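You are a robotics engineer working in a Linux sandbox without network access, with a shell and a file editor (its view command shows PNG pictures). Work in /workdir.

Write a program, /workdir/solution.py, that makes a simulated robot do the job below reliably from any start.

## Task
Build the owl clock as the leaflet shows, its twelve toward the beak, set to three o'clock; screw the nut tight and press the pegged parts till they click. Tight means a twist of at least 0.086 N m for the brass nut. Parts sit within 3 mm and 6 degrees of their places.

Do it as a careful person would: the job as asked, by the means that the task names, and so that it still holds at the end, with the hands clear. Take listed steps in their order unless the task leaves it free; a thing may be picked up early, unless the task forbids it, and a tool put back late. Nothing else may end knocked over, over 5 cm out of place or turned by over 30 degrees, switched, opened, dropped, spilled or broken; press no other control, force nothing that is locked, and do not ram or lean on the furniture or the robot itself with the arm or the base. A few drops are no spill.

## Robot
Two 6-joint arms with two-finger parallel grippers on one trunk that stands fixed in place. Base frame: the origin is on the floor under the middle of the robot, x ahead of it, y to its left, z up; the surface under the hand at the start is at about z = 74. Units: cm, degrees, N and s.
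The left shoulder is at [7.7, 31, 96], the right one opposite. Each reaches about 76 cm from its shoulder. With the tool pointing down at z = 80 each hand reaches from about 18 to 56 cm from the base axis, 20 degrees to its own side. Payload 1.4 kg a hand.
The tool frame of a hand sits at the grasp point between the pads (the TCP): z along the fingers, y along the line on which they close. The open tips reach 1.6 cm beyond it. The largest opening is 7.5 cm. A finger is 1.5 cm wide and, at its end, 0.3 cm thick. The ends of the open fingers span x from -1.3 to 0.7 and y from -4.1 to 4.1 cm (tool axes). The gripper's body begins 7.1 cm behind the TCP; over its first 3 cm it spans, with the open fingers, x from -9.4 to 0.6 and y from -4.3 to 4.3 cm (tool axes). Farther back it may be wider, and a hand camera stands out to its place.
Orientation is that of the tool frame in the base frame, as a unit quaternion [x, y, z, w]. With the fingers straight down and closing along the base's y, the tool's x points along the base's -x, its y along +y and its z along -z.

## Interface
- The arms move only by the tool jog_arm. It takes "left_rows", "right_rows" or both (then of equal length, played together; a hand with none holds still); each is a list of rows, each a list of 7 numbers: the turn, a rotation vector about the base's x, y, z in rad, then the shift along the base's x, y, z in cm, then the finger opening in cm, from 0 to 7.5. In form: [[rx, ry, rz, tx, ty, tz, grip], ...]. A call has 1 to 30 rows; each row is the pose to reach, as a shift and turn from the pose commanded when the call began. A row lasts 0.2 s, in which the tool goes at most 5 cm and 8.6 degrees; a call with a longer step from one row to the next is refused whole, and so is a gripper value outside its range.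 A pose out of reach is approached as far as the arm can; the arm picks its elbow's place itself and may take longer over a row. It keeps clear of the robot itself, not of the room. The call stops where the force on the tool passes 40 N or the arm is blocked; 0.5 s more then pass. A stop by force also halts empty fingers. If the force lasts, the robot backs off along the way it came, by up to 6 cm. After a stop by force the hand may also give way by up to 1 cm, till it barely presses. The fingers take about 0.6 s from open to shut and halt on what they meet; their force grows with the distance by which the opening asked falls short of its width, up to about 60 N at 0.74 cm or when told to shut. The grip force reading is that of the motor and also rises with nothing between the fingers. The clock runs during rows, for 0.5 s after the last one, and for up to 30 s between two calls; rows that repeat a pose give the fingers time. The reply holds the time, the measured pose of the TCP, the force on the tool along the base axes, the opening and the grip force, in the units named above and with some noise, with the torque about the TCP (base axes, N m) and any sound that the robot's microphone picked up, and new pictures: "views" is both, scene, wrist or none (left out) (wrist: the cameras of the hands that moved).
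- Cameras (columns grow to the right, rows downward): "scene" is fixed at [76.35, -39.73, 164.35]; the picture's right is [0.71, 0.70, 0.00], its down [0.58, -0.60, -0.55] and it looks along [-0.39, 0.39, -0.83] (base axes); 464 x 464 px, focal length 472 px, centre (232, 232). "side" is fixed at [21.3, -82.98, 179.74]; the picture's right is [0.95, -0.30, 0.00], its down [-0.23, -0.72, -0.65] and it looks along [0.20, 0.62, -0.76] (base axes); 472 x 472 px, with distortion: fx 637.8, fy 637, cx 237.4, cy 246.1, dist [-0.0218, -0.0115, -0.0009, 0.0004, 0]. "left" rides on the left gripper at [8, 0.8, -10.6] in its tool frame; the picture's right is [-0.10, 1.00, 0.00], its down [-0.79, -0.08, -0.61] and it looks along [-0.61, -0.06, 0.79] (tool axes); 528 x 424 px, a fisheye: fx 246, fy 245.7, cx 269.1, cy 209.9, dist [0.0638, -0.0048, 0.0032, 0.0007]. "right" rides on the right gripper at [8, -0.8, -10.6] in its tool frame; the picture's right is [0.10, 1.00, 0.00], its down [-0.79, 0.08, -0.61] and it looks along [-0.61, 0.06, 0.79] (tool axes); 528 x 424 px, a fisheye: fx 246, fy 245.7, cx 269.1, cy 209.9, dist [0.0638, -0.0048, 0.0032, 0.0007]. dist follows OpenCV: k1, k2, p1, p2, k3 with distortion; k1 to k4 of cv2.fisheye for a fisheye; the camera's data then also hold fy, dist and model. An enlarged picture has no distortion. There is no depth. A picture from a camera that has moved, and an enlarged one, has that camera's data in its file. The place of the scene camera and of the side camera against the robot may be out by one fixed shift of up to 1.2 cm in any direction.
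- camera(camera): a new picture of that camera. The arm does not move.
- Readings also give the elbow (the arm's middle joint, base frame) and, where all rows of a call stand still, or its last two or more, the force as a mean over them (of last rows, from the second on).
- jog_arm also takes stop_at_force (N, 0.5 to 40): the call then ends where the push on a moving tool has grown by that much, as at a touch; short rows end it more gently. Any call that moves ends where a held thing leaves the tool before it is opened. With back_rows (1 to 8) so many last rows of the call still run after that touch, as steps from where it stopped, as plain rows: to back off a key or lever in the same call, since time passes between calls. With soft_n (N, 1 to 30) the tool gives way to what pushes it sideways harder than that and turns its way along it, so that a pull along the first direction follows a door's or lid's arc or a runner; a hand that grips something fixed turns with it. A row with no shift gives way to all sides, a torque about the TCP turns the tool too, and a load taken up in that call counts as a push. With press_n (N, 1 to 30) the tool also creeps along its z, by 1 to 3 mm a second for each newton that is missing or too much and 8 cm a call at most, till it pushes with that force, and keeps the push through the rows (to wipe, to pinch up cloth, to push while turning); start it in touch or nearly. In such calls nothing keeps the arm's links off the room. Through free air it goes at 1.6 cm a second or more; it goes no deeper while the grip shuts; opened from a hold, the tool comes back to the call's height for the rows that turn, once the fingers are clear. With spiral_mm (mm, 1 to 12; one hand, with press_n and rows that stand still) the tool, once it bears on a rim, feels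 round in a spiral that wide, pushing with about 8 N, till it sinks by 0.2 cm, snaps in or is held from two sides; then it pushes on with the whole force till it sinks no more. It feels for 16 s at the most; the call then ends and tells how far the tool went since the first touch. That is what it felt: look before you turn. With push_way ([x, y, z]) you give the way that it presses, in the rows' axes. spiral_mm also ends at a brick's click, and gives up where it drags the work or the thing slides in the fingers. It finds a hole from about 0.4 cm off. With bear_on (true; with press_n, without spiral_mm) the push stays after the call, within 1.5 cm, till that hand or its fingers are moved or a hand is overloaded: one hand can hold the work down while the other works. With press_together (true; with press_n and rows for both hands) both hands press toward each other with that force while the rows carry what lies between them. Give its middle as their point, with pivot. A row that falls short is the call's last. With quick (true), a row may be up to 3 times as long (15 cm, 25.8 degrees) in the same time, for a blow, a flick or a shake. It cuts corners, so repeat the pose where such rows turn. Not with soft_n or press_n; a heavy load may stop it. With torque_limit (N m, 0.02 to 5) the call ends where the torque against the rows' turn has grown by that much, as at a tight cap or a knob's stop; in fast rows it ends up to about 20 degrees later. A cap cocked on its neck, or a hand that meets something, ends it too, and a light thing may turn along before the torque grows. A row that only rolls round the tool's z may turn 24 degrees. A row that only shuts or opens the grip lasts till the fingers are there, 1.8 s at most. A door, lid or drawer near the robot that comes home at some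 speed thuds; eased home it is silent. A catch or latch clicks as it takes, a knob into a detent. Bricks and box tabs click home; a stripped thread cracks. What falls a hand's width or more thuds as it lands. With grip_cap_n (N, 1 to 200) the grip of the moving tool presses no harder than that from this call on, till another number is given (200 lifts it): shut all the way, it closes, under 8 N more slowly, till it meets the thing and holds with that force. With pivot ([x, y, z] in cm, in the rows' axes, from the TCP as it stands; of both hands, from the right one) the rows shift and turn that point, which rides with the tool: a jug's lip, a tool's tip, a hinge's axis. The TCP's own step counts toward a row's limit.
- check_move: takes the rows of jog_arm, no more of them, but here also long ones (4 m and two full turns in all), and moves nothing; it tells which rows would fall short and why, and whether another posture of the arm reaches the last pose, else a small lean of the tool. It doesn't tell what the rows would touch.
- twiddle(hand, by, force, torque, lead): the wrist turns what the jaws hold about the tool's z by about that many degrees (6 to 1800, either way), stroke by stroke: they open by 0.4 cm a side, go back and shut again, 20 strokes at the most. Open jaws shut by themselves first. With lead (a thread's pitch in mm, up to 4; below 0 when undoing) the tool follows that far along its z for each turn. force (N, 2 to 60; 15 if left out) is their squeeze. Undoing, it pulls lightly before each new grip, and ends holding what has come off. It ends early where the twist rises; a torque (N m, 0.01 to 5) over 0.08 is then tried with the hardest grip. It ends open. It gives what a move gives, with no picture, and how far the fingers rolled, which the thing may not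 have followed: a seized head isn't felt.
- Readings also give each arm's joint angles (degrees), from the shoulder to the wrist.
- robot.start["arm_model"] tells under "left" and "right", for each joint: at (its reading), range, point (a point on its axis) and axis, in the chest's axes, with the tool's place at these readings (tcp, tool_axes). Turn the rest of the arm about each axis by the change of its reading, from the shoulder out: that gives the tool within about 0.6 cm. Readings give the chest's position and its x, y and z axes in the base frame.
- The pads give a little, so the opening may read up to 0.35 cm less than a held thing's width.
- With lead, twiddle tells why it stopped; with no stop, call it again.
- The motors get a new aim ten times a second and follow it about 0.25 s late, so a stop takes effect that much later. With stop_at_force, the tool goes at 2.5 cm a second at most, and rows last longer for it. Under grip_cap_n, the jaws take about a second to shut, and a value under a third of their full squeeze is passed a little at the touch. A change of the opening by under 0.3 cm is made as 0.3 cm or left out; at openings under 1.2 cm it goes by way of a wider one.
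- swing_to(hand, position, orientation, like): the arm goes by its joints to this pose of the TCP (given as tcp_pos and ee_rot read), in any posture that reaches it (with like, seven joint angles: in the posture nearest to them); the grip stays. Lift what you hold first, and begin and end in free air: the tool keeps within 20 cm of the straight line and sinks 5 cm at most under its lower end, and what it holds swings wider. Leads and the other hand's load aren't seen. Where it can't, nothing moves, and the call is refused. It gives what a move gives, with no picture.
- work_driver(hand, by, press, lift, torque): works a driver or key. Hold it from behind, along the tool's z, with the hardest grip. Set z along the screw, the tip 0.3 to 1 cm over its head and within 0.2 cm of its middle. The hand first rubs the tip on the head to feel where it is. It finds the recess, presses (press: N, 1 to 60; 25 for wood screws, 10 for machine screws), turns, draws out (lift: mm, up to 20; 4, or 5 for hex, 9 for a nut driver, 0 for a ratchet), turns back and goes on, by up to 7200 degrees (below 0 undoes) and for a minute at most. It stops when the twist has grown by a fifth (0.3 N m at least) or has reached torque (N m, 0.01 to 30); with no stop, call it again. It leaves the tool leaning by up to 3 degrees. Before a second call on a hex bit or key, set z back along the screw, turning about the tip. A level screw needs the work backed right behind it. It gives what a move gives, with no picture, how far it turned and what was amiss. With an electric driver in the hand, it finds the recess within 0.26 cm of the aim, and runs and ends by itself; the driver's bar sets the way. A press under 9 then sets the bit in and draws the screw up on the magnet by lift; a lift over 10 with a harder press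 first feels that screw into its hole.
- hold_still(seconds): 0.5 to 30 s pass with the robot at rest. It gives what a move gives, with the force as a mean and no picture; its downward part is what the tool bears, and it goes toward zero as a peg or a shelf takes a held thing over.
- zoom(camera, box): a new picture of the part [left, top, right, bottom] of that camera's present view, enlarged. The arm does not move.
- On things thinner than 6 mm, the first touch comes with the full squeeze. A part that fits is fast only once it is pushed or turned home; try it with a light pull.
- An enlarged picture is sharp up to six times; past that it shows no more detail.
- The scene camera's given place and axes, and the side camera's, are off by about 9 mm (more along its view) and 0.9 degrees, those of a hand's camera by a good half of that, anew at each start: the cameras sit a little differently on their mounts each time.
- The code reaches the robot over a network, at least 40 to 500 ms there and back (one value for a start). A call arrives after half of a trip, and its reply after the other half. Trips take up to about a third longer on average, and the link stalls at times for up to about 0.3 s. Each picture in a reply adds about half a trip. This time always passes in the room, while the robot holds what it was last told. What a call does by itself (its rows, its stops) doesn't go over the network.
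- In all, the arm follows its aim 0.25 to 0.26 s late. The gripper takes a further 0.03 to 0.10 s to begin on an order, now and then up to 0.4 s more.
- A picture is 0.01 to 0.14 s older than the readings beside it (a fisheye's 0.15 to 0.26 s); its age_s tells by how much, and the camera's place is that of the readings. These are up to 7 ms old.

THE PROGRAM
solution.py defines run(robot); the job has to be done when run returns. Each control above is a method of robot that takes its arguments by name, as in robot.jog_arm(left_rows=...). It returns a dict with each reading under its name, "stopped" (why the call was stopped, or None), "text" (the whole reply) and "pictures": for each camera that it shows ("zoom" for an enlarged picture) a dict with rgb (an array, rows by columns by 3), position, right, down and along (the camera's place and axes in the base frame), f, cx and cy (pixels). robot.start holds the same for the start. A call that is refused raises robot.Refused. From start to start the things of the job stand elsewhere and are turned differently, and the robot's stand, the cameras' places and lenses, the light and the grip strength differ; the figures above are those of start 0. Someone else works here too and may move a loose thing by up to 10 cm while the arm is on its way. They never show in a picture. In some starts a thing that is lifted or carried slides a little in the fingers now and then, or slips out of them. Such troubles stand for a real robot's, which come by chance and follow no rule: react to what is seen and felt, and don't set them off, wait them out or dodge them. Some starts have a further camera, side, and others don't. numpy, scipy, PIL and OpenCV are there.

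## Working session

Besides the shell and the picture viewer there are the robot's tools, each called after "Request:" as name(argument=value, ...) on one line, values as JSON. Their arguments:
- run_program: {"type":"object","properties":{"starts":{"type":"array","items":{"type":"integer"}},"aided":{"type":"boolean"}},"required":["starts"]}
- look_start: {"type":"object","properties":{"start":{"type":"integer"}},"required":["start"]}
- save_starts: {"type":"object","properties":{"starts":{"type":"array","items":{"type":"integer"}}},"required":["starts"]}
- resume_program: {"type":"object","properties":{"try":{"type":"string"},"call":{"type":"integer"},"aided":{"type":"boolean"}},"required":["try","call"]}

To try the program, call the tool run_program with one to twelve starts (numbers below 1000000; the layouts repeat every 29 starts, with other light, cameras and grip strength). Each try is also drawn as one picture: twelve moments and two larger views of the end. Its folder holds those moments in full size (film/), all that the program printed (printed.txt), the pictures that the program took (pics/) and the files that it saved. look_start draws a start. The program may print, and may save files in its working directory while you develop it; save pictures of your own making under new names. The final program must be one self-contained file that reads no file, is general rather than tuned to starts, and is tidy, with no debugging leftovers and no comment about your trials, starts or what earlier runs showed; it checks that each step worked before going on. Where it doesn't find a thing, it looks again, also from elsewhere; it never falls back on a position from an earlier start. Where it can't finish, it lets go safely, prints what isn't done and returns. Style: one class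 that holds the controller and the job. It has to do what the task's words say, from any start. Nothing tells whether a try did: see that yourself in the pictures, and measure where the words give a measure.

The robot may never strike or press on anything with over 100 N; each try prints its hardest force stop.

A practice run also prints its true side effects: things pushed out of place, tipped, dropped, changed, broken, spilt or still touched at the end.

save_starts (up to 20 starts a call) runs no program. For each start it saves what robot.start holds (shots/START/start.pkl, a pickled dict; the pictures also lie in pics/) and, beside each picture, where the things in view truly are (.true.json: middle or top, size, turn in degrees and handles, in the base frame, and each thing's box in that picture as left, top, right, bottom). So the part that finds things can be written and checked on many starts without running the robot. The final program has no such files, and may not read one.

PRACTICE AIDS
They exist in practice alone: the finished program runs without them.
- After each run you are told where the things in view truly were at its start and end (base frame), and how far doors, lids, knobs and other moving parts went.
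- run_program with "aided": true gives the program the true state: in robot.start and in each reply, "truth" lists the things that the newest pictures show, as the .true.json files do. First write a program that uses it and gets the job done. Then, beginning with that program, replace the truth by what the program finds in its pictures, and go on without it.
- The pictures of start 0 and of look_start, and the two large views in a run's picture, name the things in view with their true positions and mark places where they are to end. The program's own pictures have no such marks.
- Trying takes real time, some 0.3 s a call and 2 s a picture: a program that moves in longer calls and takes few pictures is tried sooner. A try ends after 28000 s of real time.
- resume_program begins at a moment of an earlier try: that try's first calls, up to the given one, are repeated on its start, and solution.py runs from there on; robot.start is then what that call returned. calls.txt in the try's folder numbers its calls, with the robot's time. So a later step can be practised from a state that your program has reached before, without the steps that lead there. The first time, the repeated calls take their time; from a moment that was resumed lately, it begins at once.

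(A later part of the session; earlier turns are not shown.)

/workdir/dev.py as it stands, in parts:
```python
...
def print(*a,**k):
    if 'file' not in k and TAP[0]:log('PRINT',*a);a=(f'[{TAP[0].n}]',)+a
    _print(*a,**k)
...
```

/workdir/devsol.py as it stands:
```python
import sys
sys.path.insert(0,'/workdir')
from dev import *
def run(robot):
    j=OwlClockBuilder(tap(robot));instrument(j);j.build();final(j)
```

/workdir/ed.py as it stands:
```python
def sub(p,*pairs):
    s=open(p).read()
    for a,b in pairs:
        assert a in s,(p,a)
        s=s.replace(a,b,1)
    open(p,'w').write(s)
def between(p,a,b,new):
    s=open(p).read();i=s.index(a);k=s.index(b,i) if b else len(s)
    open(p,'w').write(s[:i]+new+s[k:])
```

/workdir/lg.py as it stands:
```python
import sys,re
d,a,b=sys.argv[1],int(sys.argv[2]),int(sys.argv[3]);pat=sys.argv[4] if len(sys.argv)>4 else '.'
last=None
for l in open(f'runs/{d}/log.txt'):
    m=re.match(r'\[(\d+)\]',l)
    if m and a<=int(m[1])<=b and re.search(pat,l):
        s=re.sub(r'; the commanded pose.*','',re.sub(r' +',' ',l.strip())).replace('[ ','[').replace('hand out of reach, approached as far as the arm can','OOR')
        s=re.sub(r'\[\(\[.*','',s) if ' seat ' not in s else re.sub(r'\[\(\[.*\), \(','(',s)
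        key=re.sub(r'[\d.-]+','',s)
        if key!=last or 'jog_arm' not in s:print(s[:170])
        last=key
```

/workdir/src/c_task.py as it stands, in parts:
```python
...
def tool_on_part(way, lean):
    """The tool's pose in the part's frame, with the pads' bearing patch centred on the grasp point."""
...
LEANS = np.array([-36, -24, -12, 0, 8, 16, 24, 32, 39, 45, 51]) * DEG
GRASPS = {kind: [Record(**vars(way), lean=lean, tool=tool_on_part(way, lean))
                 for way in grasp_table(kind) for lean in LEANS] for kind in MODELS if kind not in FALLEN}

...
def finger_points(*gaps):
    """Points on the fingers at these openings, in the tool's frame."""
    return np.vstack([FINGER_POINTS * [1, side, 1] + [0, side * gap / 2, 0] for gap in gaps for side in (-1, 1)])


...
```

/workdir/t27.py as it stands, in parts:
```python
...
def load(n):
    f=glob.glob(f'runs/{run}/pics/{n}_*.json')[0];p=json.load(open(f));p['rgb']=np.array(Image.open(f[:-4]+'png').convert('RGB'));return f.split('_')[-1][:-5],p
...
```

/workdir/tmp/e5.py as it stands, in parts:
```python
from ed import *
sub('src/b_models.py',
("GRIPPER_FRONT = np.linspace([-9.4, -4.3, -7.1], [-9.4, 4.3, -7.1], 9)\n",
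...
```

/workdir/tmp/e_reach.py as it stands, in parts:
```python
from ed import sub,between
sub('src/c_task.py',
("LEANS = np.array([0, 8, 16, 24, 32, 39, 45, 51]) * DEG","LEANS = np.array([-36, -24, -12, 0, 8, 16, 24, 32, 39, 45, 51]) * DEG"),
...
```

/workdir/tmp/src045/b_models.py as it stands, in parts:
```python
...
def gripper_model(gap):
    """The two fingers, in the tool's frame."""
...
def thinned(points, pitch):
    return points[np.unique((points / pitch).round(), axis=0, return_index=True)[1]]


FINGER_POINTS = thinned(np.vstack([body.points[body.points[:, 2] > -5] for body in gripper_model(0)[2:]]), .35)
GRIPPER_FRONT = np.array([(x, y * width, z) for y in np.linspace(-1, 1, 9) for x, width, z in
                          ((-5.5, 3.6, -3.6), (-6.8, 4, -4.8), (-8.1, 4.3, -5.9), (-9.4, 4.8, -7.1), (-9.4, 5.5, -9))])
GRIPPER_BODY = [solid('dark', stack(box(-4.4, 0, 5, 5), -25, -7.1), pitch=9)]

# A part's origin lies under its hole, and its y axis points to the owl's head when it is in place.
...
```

```bash
cd /workdir && grep -n -A4 "^FINGER_POINTS" src/*.py | head; cat > tmp/e_reach2.py <<'E'
from ed import sub,between
between('src/b_models.py','FINGER_POINTS = ','GRIPPER_BODY = ','''FINGER_POINTS = thinned(np.vstack([body.points[body.points[:, 2] > -5] for body in gripper_model(0)[2:]]), .35)
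FINGER_BACKS = np.array([(x, y, z) for y in (0, .7, 1.4, 2.1) for x, z in ((-5.5, -3.6), (-6.8, -4.8), (-8.1, -5.9))])
GRIPPER_FRONT = np.array([(x, y * width, z) for y in np.linspace(-1, 1, 9) for x in (-9.4, -4.4, .6)
                          for width, z in ((4.8, -7.1), (5.5, -9))])
''')
sub('src/c_task.py',
("    return np.vstack([FINGER_POINTS * [1, side, 1] + [0, side * gap / 2, 0] for gap in gaps for side in (-1, 1)])",
"    points = np.vstack([FINGER_POINTS, FINGER_BACKS])\n    return np.vstack([points * [1, side, 1] + [0, side * gap / 2, 0] for gap in gaps for side in (-1, 1)])"),
('''GRASPS = {kind: [Record(**vars(way), lean=lean, tool=tool_on_part(way, lean))
''','''GRASPS = {kind: [Record(**vars(way) | dict(cost=way.cost + 6 * (lean < 0)), lean=lean, tool=tool_on_part(way, lean))
'''))
E
PYTHONPATH=. python tmp/e_reach2.py && python build.py && timeout 560 python t31.py | grep -v "^\[0\]"
```

```text
src/b_models.py:105:FINGER_POINTS = thinned(np.vstack([body.points[body.points[:, 2] > -5] for body in gripper_model(0)[2:]]), .35)
src/b_models.py-106-GRIPPER_FRONT = np.array([(x, y * width, z) for y in np.linspace(-1, 1, 9) for x, width, z in
src/b_models.py-107-                          ((-5.5, 3.6, -3.6), (-6.8, 4, -4.8), (-8.1, 4.3, -5.9), (-9.4, 4.8, -7.1), (-9.4, 5.5, -9))])
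src/b_models.py-108-GRIPPER_BODY = [solid('dark', stack(box(-4.4, 0, 5, 5), -25, -7.1), pitch=9)]
src/b_models.py-109-
unused globals []
lines 2369 long []
board shift [47.1 14.2] -28.0
19 pupil at [39.4 -7.7]: cost 0.1 left lean 8 head 54 spot None 0.4s
19 pupil at [72.7 -4.9]: cost inf left lean -36 head 98 spot None DRAG 11.1 right way 200 to [59.5 -9.7] tool [73.  -5.1 76. ] z-axis [ 0.83  0.3  -0.47] c 6.0 3.0s
19 minute at [74.5 44.6]: cost inf left lean -36 head -15 spot None DRAG 11.2 left way 180 to [60.5 44.6] tool [74.9 44.3 75.5] z-axis [ 0.88 -0.   -0.47] c 6.0 3.5s
board shift [51.9  4.6] -23.0
4 wing at [ 51.7 -12.7]: cost 19.7 right lean 8 head 17 spot [ 50. -12.] 0.4s
4 wing at [ 67.5 -27. ]: cost inf left lean -36 head 117 spot None DRAG 2.5 right way 160 to [ 56.3 -22.9] tool [ 70.5 -28.6  75.6] z-axis [ 0.73 -0.27 -0.63] c 1.1 2.2s
6 wing at [ 66.2 -24. ]: cost inf left lean -36 head -90 spot None DRAG 2.1 right way 180 to [ 56.2 -24. ] tool [ 68.2 -23.2  75.7] z-axis [ 0.71 -0.   -0.71] c 1.0 3.0s
9 wing at [ 69.2 -24.3]: cost inf left lean -36 head -114 spot None DRAG 3.5 right way 160 to [ 56.  -19.5] tool [ 71.3 -24.2  75.6] z-axis [ 0.73 -0.27 -0.63] c 1.1 2.5s
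12 wing at [ 36.4 -36.2]: cost 13.8 right lean 0 head 12 spot [ 40. -16.] 0.7s
15 beak at [ 23.7 -33.7]: cost 6.4 right lean -24 head 31 spot [ 28. -14.] 7.8s
board shift [47.1 14.2] -28.0
19 wing at [ 64.9 -18.2]: cost inf left lean -36 head -102 spot None DRAG 3.0 right way 200 to [ 57.4 -20.9] tool [ 67.3 -16.6  75.7] z-axis [ 0.66  0.24 -0.71] c 1.0 2.2s
19 eye at [72.5 14.9]: cost inf left lean -36 head 1 spot None DRAG 18.1 left way 180 to [68.5 14.9] tool [74.7 14.6 75.6] z-axis [ 0.88 -0.   -0.47] c 6.0 3.5s
19 pupil at [72.7 -4.9]: cost inf left lean -36 head 98 spot None DRAG 11.1 right way 200 to [59.5 -9.7] tool [73.  -5.1 76. ] z-axis [ 0.83  0.3  -0.47] c 6.0 3.5s
19 minute at [74.5 44.6]: cost inf left lean -36 head -15 spot None DRAG 11.2 left way 180 to [60.5 44.6] tool [74.9 44.3 75.5] z-axis [ 0.88 -0.   -0.47] c 6.0 2.7s
20 wing at [61.9  2.7]: cost inf left lean -36 head -92 spot None DRAG 2.7 left way 180 to [47.9  2.7] tool [63.8  3.5 75.6] z-axis [ 0.78 -0.   -0.63] c 1.1 2.9s
21 wing at [ 69.9 -24.3]: cost inf left lean -36 head 86 spot None DRAG 17.2 right way 140 to [ 59.1 -15.3] tool [ 71.9 -27.2  75.7] z-axis [ 0.7  -0.12 -0.71] c 2.4 2.0s
21 eye at [ 35.9 -31.7]: cost 13.4 right lean 0 head -111 spot [ 36. -20.] 1.8s
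22 nut at [21.7 31.9]: cost 6.5 left lean -36 head 24 spot [28. 32.] 1.3s
```

```bash
cd /workdir && cp devsol.py solution.py
```

```text
(no output)
```

Request:
run_program(starts=[15,19,22,16], aided=true)

```text
start 15: the program ran to its end; ended at 1845 s after 795 calls; force stops 0; side effects: none; picture: runs/047_start15/film.png
truly, at the start (base frame, cm): owl board middle [39.0, 10.0, 75.4], turned -90.0 degrees; clock face middle [50.0, 55.0, 74.7], turned -172.0 degrees; eye disc middle [24.9, -20.5, 74.4], turned 58.0 degrees; eye disc middle [42.8, -26.9, 74.4], turned 51.0 degrees; clock movement middle [25.6, 30.4, 76.6], turned 18.0 degrees; brass nut middle [24.0, 51.8, 74.4], turned -171.0 degrees; hour hand middle [32.4, 51.2, 74.4], turned 97.0 degrees; minute hand middle [45.6, 31.7, 74.4], turned -148.0 degrees; centre cap middle [60.1, 40.8, 74.5], turned -106.0 degrees; owl wing middle [48.6, -13.8, 74.4], turned -131.0 degrees; owl pupil middle [40.4, -5.3, 74.7], turned -14.0 degrees; owl foot middle [30.6, -5.8, 74.5], turned -127.0 degrees; owl wing middle [34.0, -20.8, 74.4], turned 3.0 degrees; owl pupil middle [61.4, -21.0, 74.7], turned -167.0 degrees; owl foot middle [35.9, -35.0, 74.5], turned 144.0 degrees; owl beak middle [24.0, -34.1, 74.6], turned 31.0 degrees
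truly, at the end (base frame, cm): owl board middle [39.1, 9.9, 75.4], turned -90.0 degrees; clock face middle [35.2, 9.9, 77.5], turned -90.0 degrees; eye disc middle [46.6, 6.3, 75.7], turned 44.0 degrees; eye disc middle [46.6, 13.5, 75.7], turned -64.0 degrees; clock movement middle [35.8, 9.9, 77.8], turned -90.0 degrees; brass nut middle [35.1, 9.9, 77.6], turned 165.0 degrees; hour hand middle [35.1, 8.6, 78.5], turned -90.0 degrees; minute hand middle [37.2, 9.9, 79.4], turned -90.0 degrees; centre cap middle [35.1, 9.9, 80.4], turned 164.0 degrees; owl wing middle [35.0, 18.7, 75.7], turned -90.0 degrees; owl pupil middle [46.7, 6.3, 76.8], turned -164.0 degrees; owl foot middle [26.7, 6.5, 75.7], turned -90.0 degrees; owl wing middle [35.1, 1.1, 75.7], turned -90.0 degrees; owl pupil middle [46.6, 13.5, 76.8], turned -124.0 degrees; owl foot middle [26.7, 13.3, 75.7], turned -90.0 degrees; owl beak middle [42.9, 9.9, 75.8], turned -89.0 degrees
[793] The owl clock is built.
[795] END {'wing': [[1.2, 0.0], [1.2, 0.0]], 'foot': [[1.2, 0.0], [1.2, 0.0]], 'beak': [[1.2, 1.0]], 'eye': [[1.2, 134.0], [1.2, 26.0]], 'pupil': [[2.1, -74.0], [2.1, -34.0]], 'movement': [[1.2, 0.0]], 'face': [[2.8, 0.0]], 'nut': [[3.2, -105.0]], 'hour': [[4.1, -90.0]], 'minute': [[5.0, 0.0]], 'cap': [[5.8, -106.0]]}

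start 19: the program crashed; ended at 640 s after 347 calls; force stops 0; side effects: owl eye0 is still touched; picture: runs/047_start19/film.png
truly, at the start (base frame, cm): owl board middle [52.8, 16.4, 75.4], turned -4.0 degrees; clock face middle [60.4, 49.2, 74.7], turned 72.0 degrees; eye disc middle [72.5, 14.9, 74.4], turned 1.0 degrees; eye disc middle [40.5, -20.2, 74.4], turned -66.0 degrees; clock movement middle [39.8, 38.3, 76.6], turned -93.0 degrees; brass nut middle [46.3, 36.7, 74.4], turned 13.0 degrees; hour hand middle [43.2, 49.4, 74.4], turned -99.0 degrees; minute hand middle [75.1, 46.7, 74.4], turned -15.0 degrees; centre cap middle [46.2, 56.3, 74.5], turned 85.0 degrees; owl wing middle [65.1, -17.4, 74.4], turned 168.0 degrees; owl pupil middle [72.7, -4.9, 74.7], turned 98.0 degrees; owl foot middle [54.6, -15.9, 74.5], turned 29.0 degrees; owl wing middle [62.1, -6.0, 74.4], turned 115.0 degrees; owl pupil middle [39.4, -7.7, 74.7], turned -6.0 degrees; owl foot middle [56.7, -28.8, 74.5], turned 134.0 degrees; owl beak middle [45.0, -5.8, 74.6], turned 116.0 degrees
truly, at the end (base frame, cm): owl board middle [49.0, 17.6, 75.4], turned -30.0 degrees; clock face middle [60.4, 49.2, 74.7], turned 72.0 degrees; eye disc middle [68.9, 15.3, 74.5], turned 1.0 degrees; eye disc middle [55.9, 22.4, 75.7], turned 9.0 degrees; clock movement middle [39.8, 38.3, 76.6], turned -93.0 degrees; brass nut middle [46.3, 36.7, 74.4], turned 13.0 degrees; hour hand middle [43.2, 49.4, 74.4], turned -99.0 degrees; minute hand middle [75.1, 46.7, 74.4], turned -15.0 degrees; owl wing middle [39.3, 18.4, 75.7], turned -29.0 degrees; owl pupil middle [72.7, -4.9, 74.7], turned 98.0 degrees; owl foot middle [45.8, 5.1, 75.7], turned -30.0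 degrees; owl wing middle [54.6, 9.7, 75.7], turned -30.0 degrees; owl pupil middle [39.4, -7.7, 74.7], turned -6.0 degrees; owl foot middle [39.9, 8.5, 75.7], turned -30.0 degrees; owl beak middle [50.9, 20.9, 75.8], turned -30.0 degrees; owl clock leaflet middle [89.5, 19.6, 87.3], turned -88.0 degrees
Traceback (most recent call last):
  File "solution.py", line 5, in run
    j=OwlClockBuilder(tap(robot));instrument(j);j.build();final(j)
                                                ~~~~~~~^^
  File "owl", line 2389, in build
    self.install(job)
    ~~~~~~~~~~~~^^^^^
  File "/workdir/dev.py", line 93, in i
    install(j,job);log('DONE',n,job.kind,rel(j,job.kind));checkpoint(j,f'step{n}')
    ~~~~~~~^^^^^^^
  File "owl", line 2367, in install
    if job.part or self.bring(job):
                   ~~~~~~~~~~^^^^^
  File "owl", line 2266, in bring
    self.drag(job, plan.part)
    ~~~~~~~~~^^^^^^^^^^^^^^^^
  File "owl", line 1880, in drag
    log('dragged', arm.hand, touch.cost, touch.lean / DEG, six(self.place(part)), six(self.tool(arm) @ inverse(touch.tool)), force(self, arm))
                                         ^^^^^^^^^^
AttributeError: 'types.SimpleNamespace' object has no attribute 'lean'

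start 22: the program ran to its end; ended at 1770 s after 814 calls; force stops 0; side effects: none; picture: runs/047_start22/film.png
truly, at the start (base frame, cm): owl board middle [38.7, 9.8, 75.4], turned -91.0 degrees; clock face middle [45.7, 34.9, 74.7], turned 149.0 degrees; eye disc middle [49.2, -10.1, 74.4], turned 165.0 degrees; eye disc middle [27.4, -8.9, 74.4], turned 88.0 degrees; clock movement middle [27.5, 58.5, 76.6], turned 94.0 degrees; brass nut middle [21.7, 31.9, 74.4], turned -171.0 degrees; hour hand middle [31.7, 27.5, 74.4], turned -24.0 degrees; minute hand middle [25.2, 38.3, 74.4], turned 54.0 degrees; centre cap middle [51.2, 53.5, 74.5], turned 47.0 degrees; owl wing middle [37.3, -17.6, 74.4], turned -171.0 degrees; owl pupil middle [46.2, -17.6, 74.7], turned -144.0 degrees; owl foot middle [47.0, -27.8, 74.5], turned 72.0 degrees; owl wing middle [41.2, -38.3, 74.4], turned 86.0 degrees; owl pupil middle [27.7, -27.2, 74.7], turned -54.0 degrees; owl foot middle [32.3, -35.6, 74.5], turned 162.0 degrees; owl beak middle [37.7, -8.6, 74.6], turned -89.0 degrees
truly, at the end (base frame, cm): owl board middle [38.8, 9.7, 75.4], turned -91.0 degrees; clock face middle [34.8, 9.8, 77.5], turned -91.0 degrees; eye disc middle [46.3, 13.2, 75.7], turned 52.0 degrees; eye disc middle [46.2, 6.0, 75.7], turned 89.0 degrees; brass nut middle [34.8, 9.8, 77.6], turned -170.0 degrees; hour hand middle [34.8, 8.4, 78.5], turned -92.0 degrees; minute hand middle [36.9, 9.7, 79.4], turned -91.0 degrees; centre cap middle [34.8, 9.8, 80.4], turned 32.0 degrees; owl wing middle [34.5, 1.0, 75.7], turned -91.0 degrees; owl pupil middle [46.4, 13.2, 76.8], turned 95.0 degrees; owl foot middle [26.4, 13.3, 75.6], turned -91.0 degrees;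 owl wing middle [34.8, 18.6, 75.7], turned -91.0 degrees; owl pupil middle [46.2, 6.0, 76.8], turned -65.0 degrees; owl foot middle [26.3, 6.5, 75.7], turned -91.0 degrees; owl beak middle [42.6, 9.6, 75.8], turned -90.0 degrees
[812] The owl clock is built.
[814] END {'wing': [[1.2, 0.0], [1.2, 0.0]], 'foot': [[1.2, 0.0], [1.2, 0.0]], 'beak': [[1.2, 1.0]], 'eye': [[1.2, 143.0], [1.2, 180.0]], 'pupil': [[2.1, -174.0], [2.1, 26.0]], 'movement': [[1.2, 0.0]], 'face': [[2.8, 0.0]], 'nut': [[3.2, -79.0]], 'hour': [[4.1, -91.0]], 'minute': [[5.0, 0.0]], 'cap': [[5.8, 123.0]]}

start 16: the program ran to its end; ended at 1734 s after 848 calls; force stops 0; side effects: none; picture: runs/047_start16/film.png
truly, at the start (base frame, cm): owl board middle [42.8, -1.0, 75.4], turned -94.0 degrees; clock face middle [56.6, 22.7, 74.7], turned -97.0 degrees; eye disc middle [48.7, -25.6, 74.4], turned 173.0 degrees; eye disc middle [30.1, -41.5, 74.4], turned -44.0 degrees; clock movement middle [37.0, 28.6, 76.6], turned 12.0 degrees; brass nut middle [30.4, 34.4, 74.4], turned -108.0 degrees; hour hand middle [55.6, 46.7, 74.4], turned 94.0 degrees; minute hand middle [37.2, 35.9, 74.4], turned -85.0 degrees; centre cap middle [45.3, 19.3, 74.5], turned 117.0 degrees; owl wing middle [60.8, -23.2, 74.4], turned -9.0 degrees; owl pupil middle [29.6, -28.9, 74.7], turned 143.0 degrees; owl foot middle [46.1, -33.3, 74.5], turned 37.0 degrees; owl wing middle [73.1, -21.9, 74.4], turned 84.0 degrees; owl pupil middle [36.0, -24.2, 74.7], turned -46.0 degrees; owl foot middle [51.2, -18.8, 74.5], turned 35.0 degrees; owl beak middle [29.7, -17.7, 74.6], turned -92.0 degrees
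truly, at the end (base frame, cm): owl board middle [40.2, 0.5, 75.4], turned -80.0 degrees; clock face middle [36.3, -0.1, 77.5], turned -79.0 degrees; eye disc middle [47.0, 5.4, 75.7], turned -146.0 degrees; eye disc middle [48.2, -1.7, 75.7], turned -174.0 degrees; clock movement middle [36.9, -0.1, 77.8], turned -80.0 degrees; brass nut middle [36.3, -0.2, 77.6], turned 161.0 degrees; hour hand middle [36.5, -1.5, 78.5], turned -80.0 degrees; minute hand middle [38.3, 0.2, 79.4], turned -80.0 degrees; centre cap middle [36.3, -0.2, 80.4], turned 110.0 degrees; owl wing middle [37.7, -8.9, 75.7], turned -80.0 degrees; owl pupil middle [48.2, -1.7, 76.8], turned 16.0 degrees; owl foot middle [28.5, -5.0, 75.7], turned -80.0 degrees; owl wing middle [34.6, 8.5, 75.7], turned -80.0 degrees; owl pupil middle [46.9, 5.4, 76.8], turned -4.0 degrees; owl foot middle [27.3, 1.7, 75.7], turned -80.0 degrees; owl beak middle [43.9, 1.2, 75.8], turned -80.0 degrees
[87] Setback: the fingers have missed the wing.
[195] Setback: the wing has not gone onto its peg.
[242] Setback: the foot has gone from under the hand.
[504] Setback: the fingers have missed the movement.
[532] Setback: the face is not where it was.
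[565] Setback: the face has not gone onto its peg.
[846] The owl clock is built.
[848] END {'wing': [[1.2, 0.0], [1.2, 0.0]], 'foot': [[1.2, 0.0], [1.2, 0.0]], 'beak': [[1.2, 0.0]], 'eye': [[1.2, -66.0], [1.2, -94.0]], 'pupil': [[2.1, 96.0], [2.1, 76.0]], 'movement': [[1.2, 0.0]], 'face': [[2.8, 1.0]], 'nut': [[3.2, -119.0]], 'hour': [[4.1, -90.0]], 'minute': [[5.0, 0.0]], 'cap': [[5.8, -170.0]]}
```

```bash
cd /workdir && sed -i 's/touch.cost, touch.lean \/ DEG, six/touch.cost, six/' src/g_handling.py && grep -n "'dragged'" src/*.py | cut -c1-120; python lg.py 047_start16 0 260 | grep -v "blob\|CHECKPOINT" | head -90
```

```text
src/g_handling.py:102:        log('dragged', arm.hand, touch.cost, six(self.place(part)), six(self.tool(arm) @ inverse(t
[12] board sought None [0. 0. 0. 0. 0. -0.]
[71] tab [12.68 0.75 2. 0.71]
[76] surprise board 399.94 0.53 83 [-1.62 -0.57 0.13 0.07 -0.22 -4.32]
[76] SURVEY board:0.9/0 pupil:0.9/0 beak:0.9/0 pupil:0.9/0 eye:0.9/0 foot:0.9/0 eye:0.8/0 foot:0.9/0 wing:0.8/1 wing:0.7/-0 nut:0.8/0 minute:0.8/0 movement:0.9/-1 cap:0.9
[76] working cost 3.49
[76] plan wing right 39.0 5.5 [60.18 -22.17 -9.5 ] [54. -28. -20.]
[84] gripping at [0.08 0.09 -0.04 -0.21 0.16 0.37]
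[86] gap 3.4 3.53 -0.66
[87] PRINT Setback: the fingers have missed the wing.
[87] plan wing right 45.0 5.55 [60.21 -21.51 -9.17] [54. -28. -40.]
[89] surprise wing 44.32 0.89 141 [-0.34 0.1 0.02 0.27 -0.02 -1.6 ]
[93] gripping at [0.05 -0.02 -0. -0.07 -0.03 0.01]
[95] gap 3.43 3.53 -0.29
[97] lifted [0. 0.32 0.09 -0.08 0.01 0.18] [-0. 0.34 0.08 0.15 -0.05 0.21] [(0.12, 17)]
[104] plan wing right 8.0 0.09 [54.13 -27.96 -39.93] False
[110] gripping at [0.06 0. 0.15 -0.21 -0.44 0.04]
[112] gap 3.45 3.53 0.05
[114] lifted [0.01 -0.09 0.18 -0.41 -0.17 0.1 ] [0.01 -0.06 0.15 -0.3 -0.29 0.08] [(0.31, 43)]
[123] dip wing 0 1 [-0.03 0.05] 0 0.02
[128] dip wing 1 1 [-0.06 -0.01] 0 0.59
[130] push 5 [0.8 1. 9.6] 76.89
[131] push 9 [2.2 0.1 12.4] 76.8
[132] jog_arm None | heard: snap
[132] push 13 [1.1 1.7 17.2] 76.63
[137] seat wing 0.49 [0.02 -0.04 0.03 -0.14 -0.1 0.06] 0.09 [([8.81, 0.65, 1.2, 0.0], 0)]
[140] seat wing 0.52 [0.01 -0.03 -0.03 -0.1 -0.16 0.1 ] 0.09 [([8.81, 0.65, 1.2, 0.0], 0)]
[140] DONE 0 wing 
[140] plan wing right 45.0 6.43 [71.55 -21.68 84.29] [48. 14. 180.]
[146] gripping at [0.04 -0.04 0.04 -0.05 -0.11 -0.07]
[148] gap 3.43 3.53 0.02
[150] lifted [0. 0.08 0.04 0.14 0.06 0.28] [0.01 0.04 0.03 -0.02 0.1 0.25] [(0.22, 33)]
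[160] plan wing left 8.0 0.09 [48.23 14.33 179.56] False
[164] surprise wing 85.09 0.73 116 [0.26 0.71 -0.1 0.38 1.47 7.06]
[168] gripping at [0.02 -0.18 0.06 -0.12 0.2 0.34]
[170] gap 3.45 3.53 -0.31
[172] lifted [0.04 0.42 -0.2 2.79 -1.23 -0.19] [0.04 0.43 -0.21 2.66 -1.24 -0.18] [(0.32, 48)]
[174] board sought None [0.33 -2.02 0. 0. 0. 14.32]
[174] surprise board 13237.77 0.93 316 [-0.27 -2.68 -0.08 0.04 0.03 14.3 ]
[185] dip wing 0 1 [0.02 -0.03] 0 0.42
[187] push 5 [0.6 -0.1 11. ] 77.63
[188] push 9 [0.8 -1. 14.1] 77.59
[189] push 13 [1.9 -1. 18.8] 77.55
[190] push 17 [-0.2 1.4 21. ] 77.5
[191] push 21 [-1. 0.3 26.5] 77.43
[192] push 25 [0.8 -1.7 27.3] 77.31
[195] on peg? wing (0.95, 310) 0.13 0.25 0.3
[195] PRINT Setback: the wing has not gone onto its peg.
[205] plan wing left 0.0 0.25 [33.69 16.08 -100.27] False
[211] gripping at [0.06 0. 0.19 -0.15 0.19 -0.34]
[213] gap 3.45 3.53 -0.04
[215] lifted [-0. 0.04 0.17 0.18 -0.19 -0.16] [-0. 0.04 0.16 0.11 -0.2 -0.13] [(0.9, 119)]
[223] dip wing 0 1 [-0.07 0.05] 0 0.73
[225] push 5 [0.2 0.8 8.7] 76.77
[226] push 9 [0.4 -0.1 13.5] 76.72
[227] jog_arm None | heard: snap
[227] push 13 [0.4 1.4 17.9] 76.59
[232] seat wing 0.42 [-0.03 -0.02 0.07 -0.13 0.16 0.07] 0.05 ([-8.83, 0.72, 1.2, 0.0], 0)]
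[235] seat wing 0.94 [-0. 0.04 -0.01 0.11 -0.1 0.08] 0.05 ([-8.83, 0.72, 1.2, 0.0], 0)]
[235] DONE 1 wing 
[235] plan foot right 0.0 3.11 [50.21 -18.24 35.04] [50. -18. -60.]
[242] PRINT Setback: the foot has gone from under the hand.
[245] plan foot right 8.0 3.17 [45.08 -32.83 36.98] [46. -32. -100.]
[250] gripping at [-0.1 0.04 0.09 -0.03 0.03 -0.02]
[252] gap 2.78 2.88 0.17
[254] lifted [-0.18 -0.01 0.13 -0.06 -0.07 -0.13] [-0.19 -0.02 0.14 -0.19 0.47 -0.42] [(0.96, 86)]
```

```bash
cd /workdir && python lg.py 047_start16 480 590 | grep -v "blob\|CHECKPOINT" | head -70; python lg.py 047_start19 320 350 | head -20
```

```text
[481] dip pupil 0 3 [-0.08 -0.01] 0 0.74
[483] push 5 [3.7 2.6 10.1] 77.82
[484] push 9 [-1. -1.2 12.6] 77.7
[485] push 13 [-0.8 -1.6 15.9] 77.59
[486] jog_arm None | heard: snap
[486] push 17 [-5.2 -4.3 19.5] 77.39
[491] seat pupil 0.9 [-0.01 0. 0.12 -0.05 -0.29 -0. ] -0.03 ([-3.64, 11.5, 2.1, 76.0], 0)]
[491] DONE 8 pupil 
[491] plan movement left 8.0 0.09 [36.32 28.26 12.57] False
[495] tab [16.02 0.84 0.86 7.57]
[501] gripping at [0.06 -0.21 -0.2 0.59 0.16 -0.05]
[503] gap 5.08 5.1 -0.72
[504] PRINT Setback: the fingers have missed the movement.
[504] plan movement left 0.0 0.25 [36.82 28.93 11.54] False
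[506] tab [13.37 0.83 0.94 1.19]
[509] gripping at [-0.01 0.1 0.02 0. -0.21 0.05]
[511] gap 5.08 5.1 0.0
[513] lifted [-0.01 -0.01 0.01 -0.16 0.08 -0.07] [-0.01 -0. -0. -0.5 0.13 -0.1 ] [(0.93, 198)]
[520] dip movement 0 0 [-0.06 -0.03] 0 0.48
[522] push 5 [4.3 -2.8 9.3] 77.9
[523] push 9 [-1.1 2. 12.6] 77.82
[524] push 13 [0. -0.1 16.2] 77.75
[525] jog_arm None | heard: snap
[525] push 17 [-0.8 0.7 20.5] 77.58
[530] seat movement 0.84 [0. 0.01 0.07 -0.26 -0.09 -0.01] 0.0 [([-0.06, 0.01, 1.2, 0.0], 0)]
[530] DONE 9 movement 
[530] plan face left 8.0 0.09 [55.87 22.96 -48.68] False
[532] PRINT Setback: the face is not where it was.
[535] plan face left 8.0 0.09 [48. 29. -100.18] False
[541] gripping at [0.06 -0.04 0.14 0.05 0.06 -0.16]
[543] gap 0.6 0.6 -0.12
[545] lifted [-0.03 0.12 0.11 0.14 -0.25 -0.06] [-0.02 0.11 0.13 0.3 0.08 -0.37] [(0.98, 276)]
[552] dip face 0 0 [-0.08 0.03] 0 0.88
[553] slid [0.2 -0.16 -1.01]
[555] slid [0.15 -0.15 -0.98]
[557] slid [0.08 -0.13 -0.86]
[559] slid [0.13 -0.13 -0.93]
[561] slid [0.14 -0.15 -0.92]
[563] slid [0.06 -0.12 -0.87]
[564] SLID face [-0.08 0.1 0.04 4.59 0.71 0.06] 0.36 0.98
[565] on peg? face (0.91, 112) 0.24 2.19 2.85
[565] PRINT Setback: the face has not gone onto its peg.
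[567] SLID face [0.03 -0.04 -0.1 -3. -0.44 -0.35] 0.0 0.98
[567] re-aim [0.27 0.23 2.2 -3.61 -0.28 -0.19]
[577] plan face left 8.0 0.09 [36.26 20.1 160.84] False
[583] gripping at [-0.05 0.08 0. -0.07 -0.01 -0.16]
[585] gap 0.6 0.6 -0.0
[587] lifted [-0.02 0.03 0.01 0.18 -0.04 -0.27] [-0.02 0.02 0.02 0.06 0.14 -0.23] [(0.97, 276)]
[321] gap 4.98 5.2 -0.01
[323] lifted [-0.01 -0.01 0.1 0.08 0.14 -0.07] [-0.02 -0.01 0.1 0.09 0.21 -0.07] [(0.99, 116)]
[330] dip eye 0 0 [0.02 0.01] 0 0.91
[331] slid [0.02 -0.04 0.04]
[333] on peg? eye (0.97, 204) 0.04 1.68 1.05
[337] seat eye 1.0 [0. -0.02 0.09 0.07 -0.05 -0. ] 0.02 [([3.58, 11.56, 1.2, 39.0], 0)]
[337] DONE 5 eye 
[337] CHECKPOINT step5
[337] plan eye left -36.0 inf [71.72 15.85 0. ] False
```

```bash
cd /workdir && ls runs/047_start16/fits/*.jpg | awk -F/ '{print $4}' | awk -F_ '($1>=78&&$1<=86)||($1>=150&&$1<=174)||($1>=236&&$1<=245)||($1>=495&&$1<=504)' | tr '\n' ' '; echo; sed -n 148,175p runs/047_start16/calls.txt | tr '\n' ';'; echo; python - <<'E'
import json,glob
for f in sorted(glob.glob('/workdir/runs/047_start16/pics/*.json'),key=lambda f:int(f.split('/')[-1].split('_')[0])):
    if 'true' in f: continue
    d=json.load(open(f));n=int(f.split('/')[-1].split('_')[0])
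    if 150<n<200: print(f.split('/')[-1],[round(x,1) for x in d['position']],[round(x,2) for x in d['along']])
E
python lg.py 047_start16 235 300 | grep -v "CHECKPOINT\|push" | head -40
```

```text
0080_wing.jpg 0082_wing.jpg 0086_wing.jpg 0150_wing.jpg 0152_wing.jpg 0157_wing.jpg 0159_board.jpg 0160_wing.jpg 0164_wing.jpg 0166_wing.jpg 0170_wing.jpg 0172_wing.jpg 0174_board.jpg 0239_foot.jpg 0241_foot.jpg 0242_foot.jpg 0244_board.jpg 0245_beak.jpg 0245_foot.jpg 0245_minute.jpg 0495_movement.jpg 0497_movement.jpg 0503_movement.jpg 
148 291.1 s zoom;149 293.1 s jog_arm;150 293.4 s zoom;151 299.1 s jog_arm;152 299.3 s zoom;153 303.4 s jog_arm;154 305.5 s jog_arm;155 307.1 s jog_arm;156 309.1 s jog_arm;157 309.3 s zoom;158 313.5 s jog_arm;159 313.8 s camera;160 315.0 s zoom;161 322.6 s jog_arm;162 323.5 s swing_to;163 330.3 s jog_arm;164 330.6 s zoom;165 334.2 s jog_arm;166 334.4 s zoom;167 336.8 s jog_arm;168 338.9 s jog_arm;169 340.7 s jog_arm;170 341.0 s zoom;171 343.0 s jog_arm;172 343.2 s zoom;173 348.2 s jog_arm;174 348.4 s camera;175 350.3 s zoom;
154_right.json [28.8, -9.0, 87.4] [0.76, 0.03, -0.65]
155_zoom.json [28.8, -9.0, 87.4] [0.76, 0.03, -0.65]
166_right.json [28.8, -9.0, 89.0] [0.74, 0.02, -0.67]
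167_zoom.json [28.8, -9.0, 89.0] [0.74, 0.02, -0.67]
169_right.json [26.4, -10.2, 94.2] [0.74, -0.02, -0.67]
170_zoom.json [26.4, -10.2, 94.2] [0.74, -0.02, -0.67]
173_zoom.json [58.7, -21.0, 83.1] [1.0, -0.05, -0.07]
175_zoom.json [58.9, -20.9, 79.2] [1.0, -0.05, -0.05]
179_zoom.json [58.5, -21.0, 77.7] [1.0, -0.05, -0.08]
181_zoom.json [58.1, -20.8, 78.6] [0.99, -0.04, -0.09]
184_zoom.json [48.9, 1.1, 80.5] [-0.05, 0.99, -0.1]
189_zoom.json [49.0, 1.2, 80.5] [-0.06, 1.0, -0.06]
191_right.json [32.9, -2.4, 100.3] [0.5, 0.61, -0.62]
192_zoom.json [32.9, -2.4, 100.3] [0.5, 0.61, -0.62]
197_zoom.json [49.5, 24.9, 90.0] [-0.06, -0.81, -0.59]
[235] seat wing 0.94 [-0. 0.04 -0.01 0.11 -0.1 0.08] 0.05 ([-8.83, 0.72, 1.2, 0.0], 0)]
[235] DONE 1 wing 
[235] plan foot right 0.0 3.11 [50.21 -18.24 35.04] [50. -18. -60.]
[242] PRINT Setback: the foot has gone from under the hand.
[245] blob [55.66 -22. ] 12.6 True foot 1.0 True [74.] [55.45 -21.62 73.96 -0. -0.17 29.08]
[245] plan foot right 8.0 3.17 [45.08 -32.83 36.98] [46. -32. -100.]
[250] gripping at [-0.1 0.04 0.09 -0.03 0.03 -0.02]
[252] gap 2.78 2.88 0.17
[254] lifted [-0.18 -0.01 0.13 -0.06 -0.07 -0.13] [-0.19 -0.02 0.14 -0.19 0.47 -0.42] [(0.96, 86)]
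[262] plan foot right 8.0 0.1 [46.06 -32.13 -99.63] False
[269] gripping at [0.02 -0.11 0.09 0.04 0.04 0.03]
[271] gap 2.78 2.88 -0.03
[273] lifted [-0.02 -0.02 0.13 -0.06 0.03 0.6 ] [-0.02 -0.03 0.13 -0.16 -0.09 0.88] [(0.98, 89)]
[281] dip foot 0 1 [-0.04 0.03] 0 0.72
[284] jog_arm None | heard: snap
[289] seat foot 1.0 [0.03 -0.01 0.02 -0.26 -0.15 -0.41] 0.06 [([3.4, -8.08, 1.2, 0.0], 0)]
[289] DONE 2 foot 
[289] plan foot right 16.0 4.09 [55.44 -21.59 29.1 ] [32. 16. 40.]
[295] gripping at [0.01 0.21 0.11 0.02 0.13 0.03]
[297] gap 2.78 2.88 0.08
[299] lifted [-0.12 -0.02 0.13 -0.09 -0.01 0.12] [-0.11 -0.02 0.12 -0.3 0.13 0.27] [(0.97, 84)]
```

```bash
cd /workdir && python build.py && ls -la solution.py final.py devsol.py && cat devsol.py && ls runs | tail -20
```

```text
unused globals []
lines 2369 long []
-rw-r--r-- 1 agent agent    142 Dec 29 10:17 devsol.py
-rw-r--r-- 1 agent agent 123928 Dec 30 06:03 final.py
-rw-r--r-- 1 agent agent    142 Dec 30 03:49 solution.py
import sys
sys.path.insert(0,'/workdir')
from dev import *
def run(robot):
    j=OwlClockBuilder(tap(robot));instrument(j);j.build();final(j)
044_start87
044_start88
044_start89
044_start90
044_start92
044_start93
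044_start94
044_start99
045_start15
045_start16
045_start17
045_start18
045_start19
045_start20
045_start21
045_start22
047_start15
047_start16
047_start19
047_start22
```

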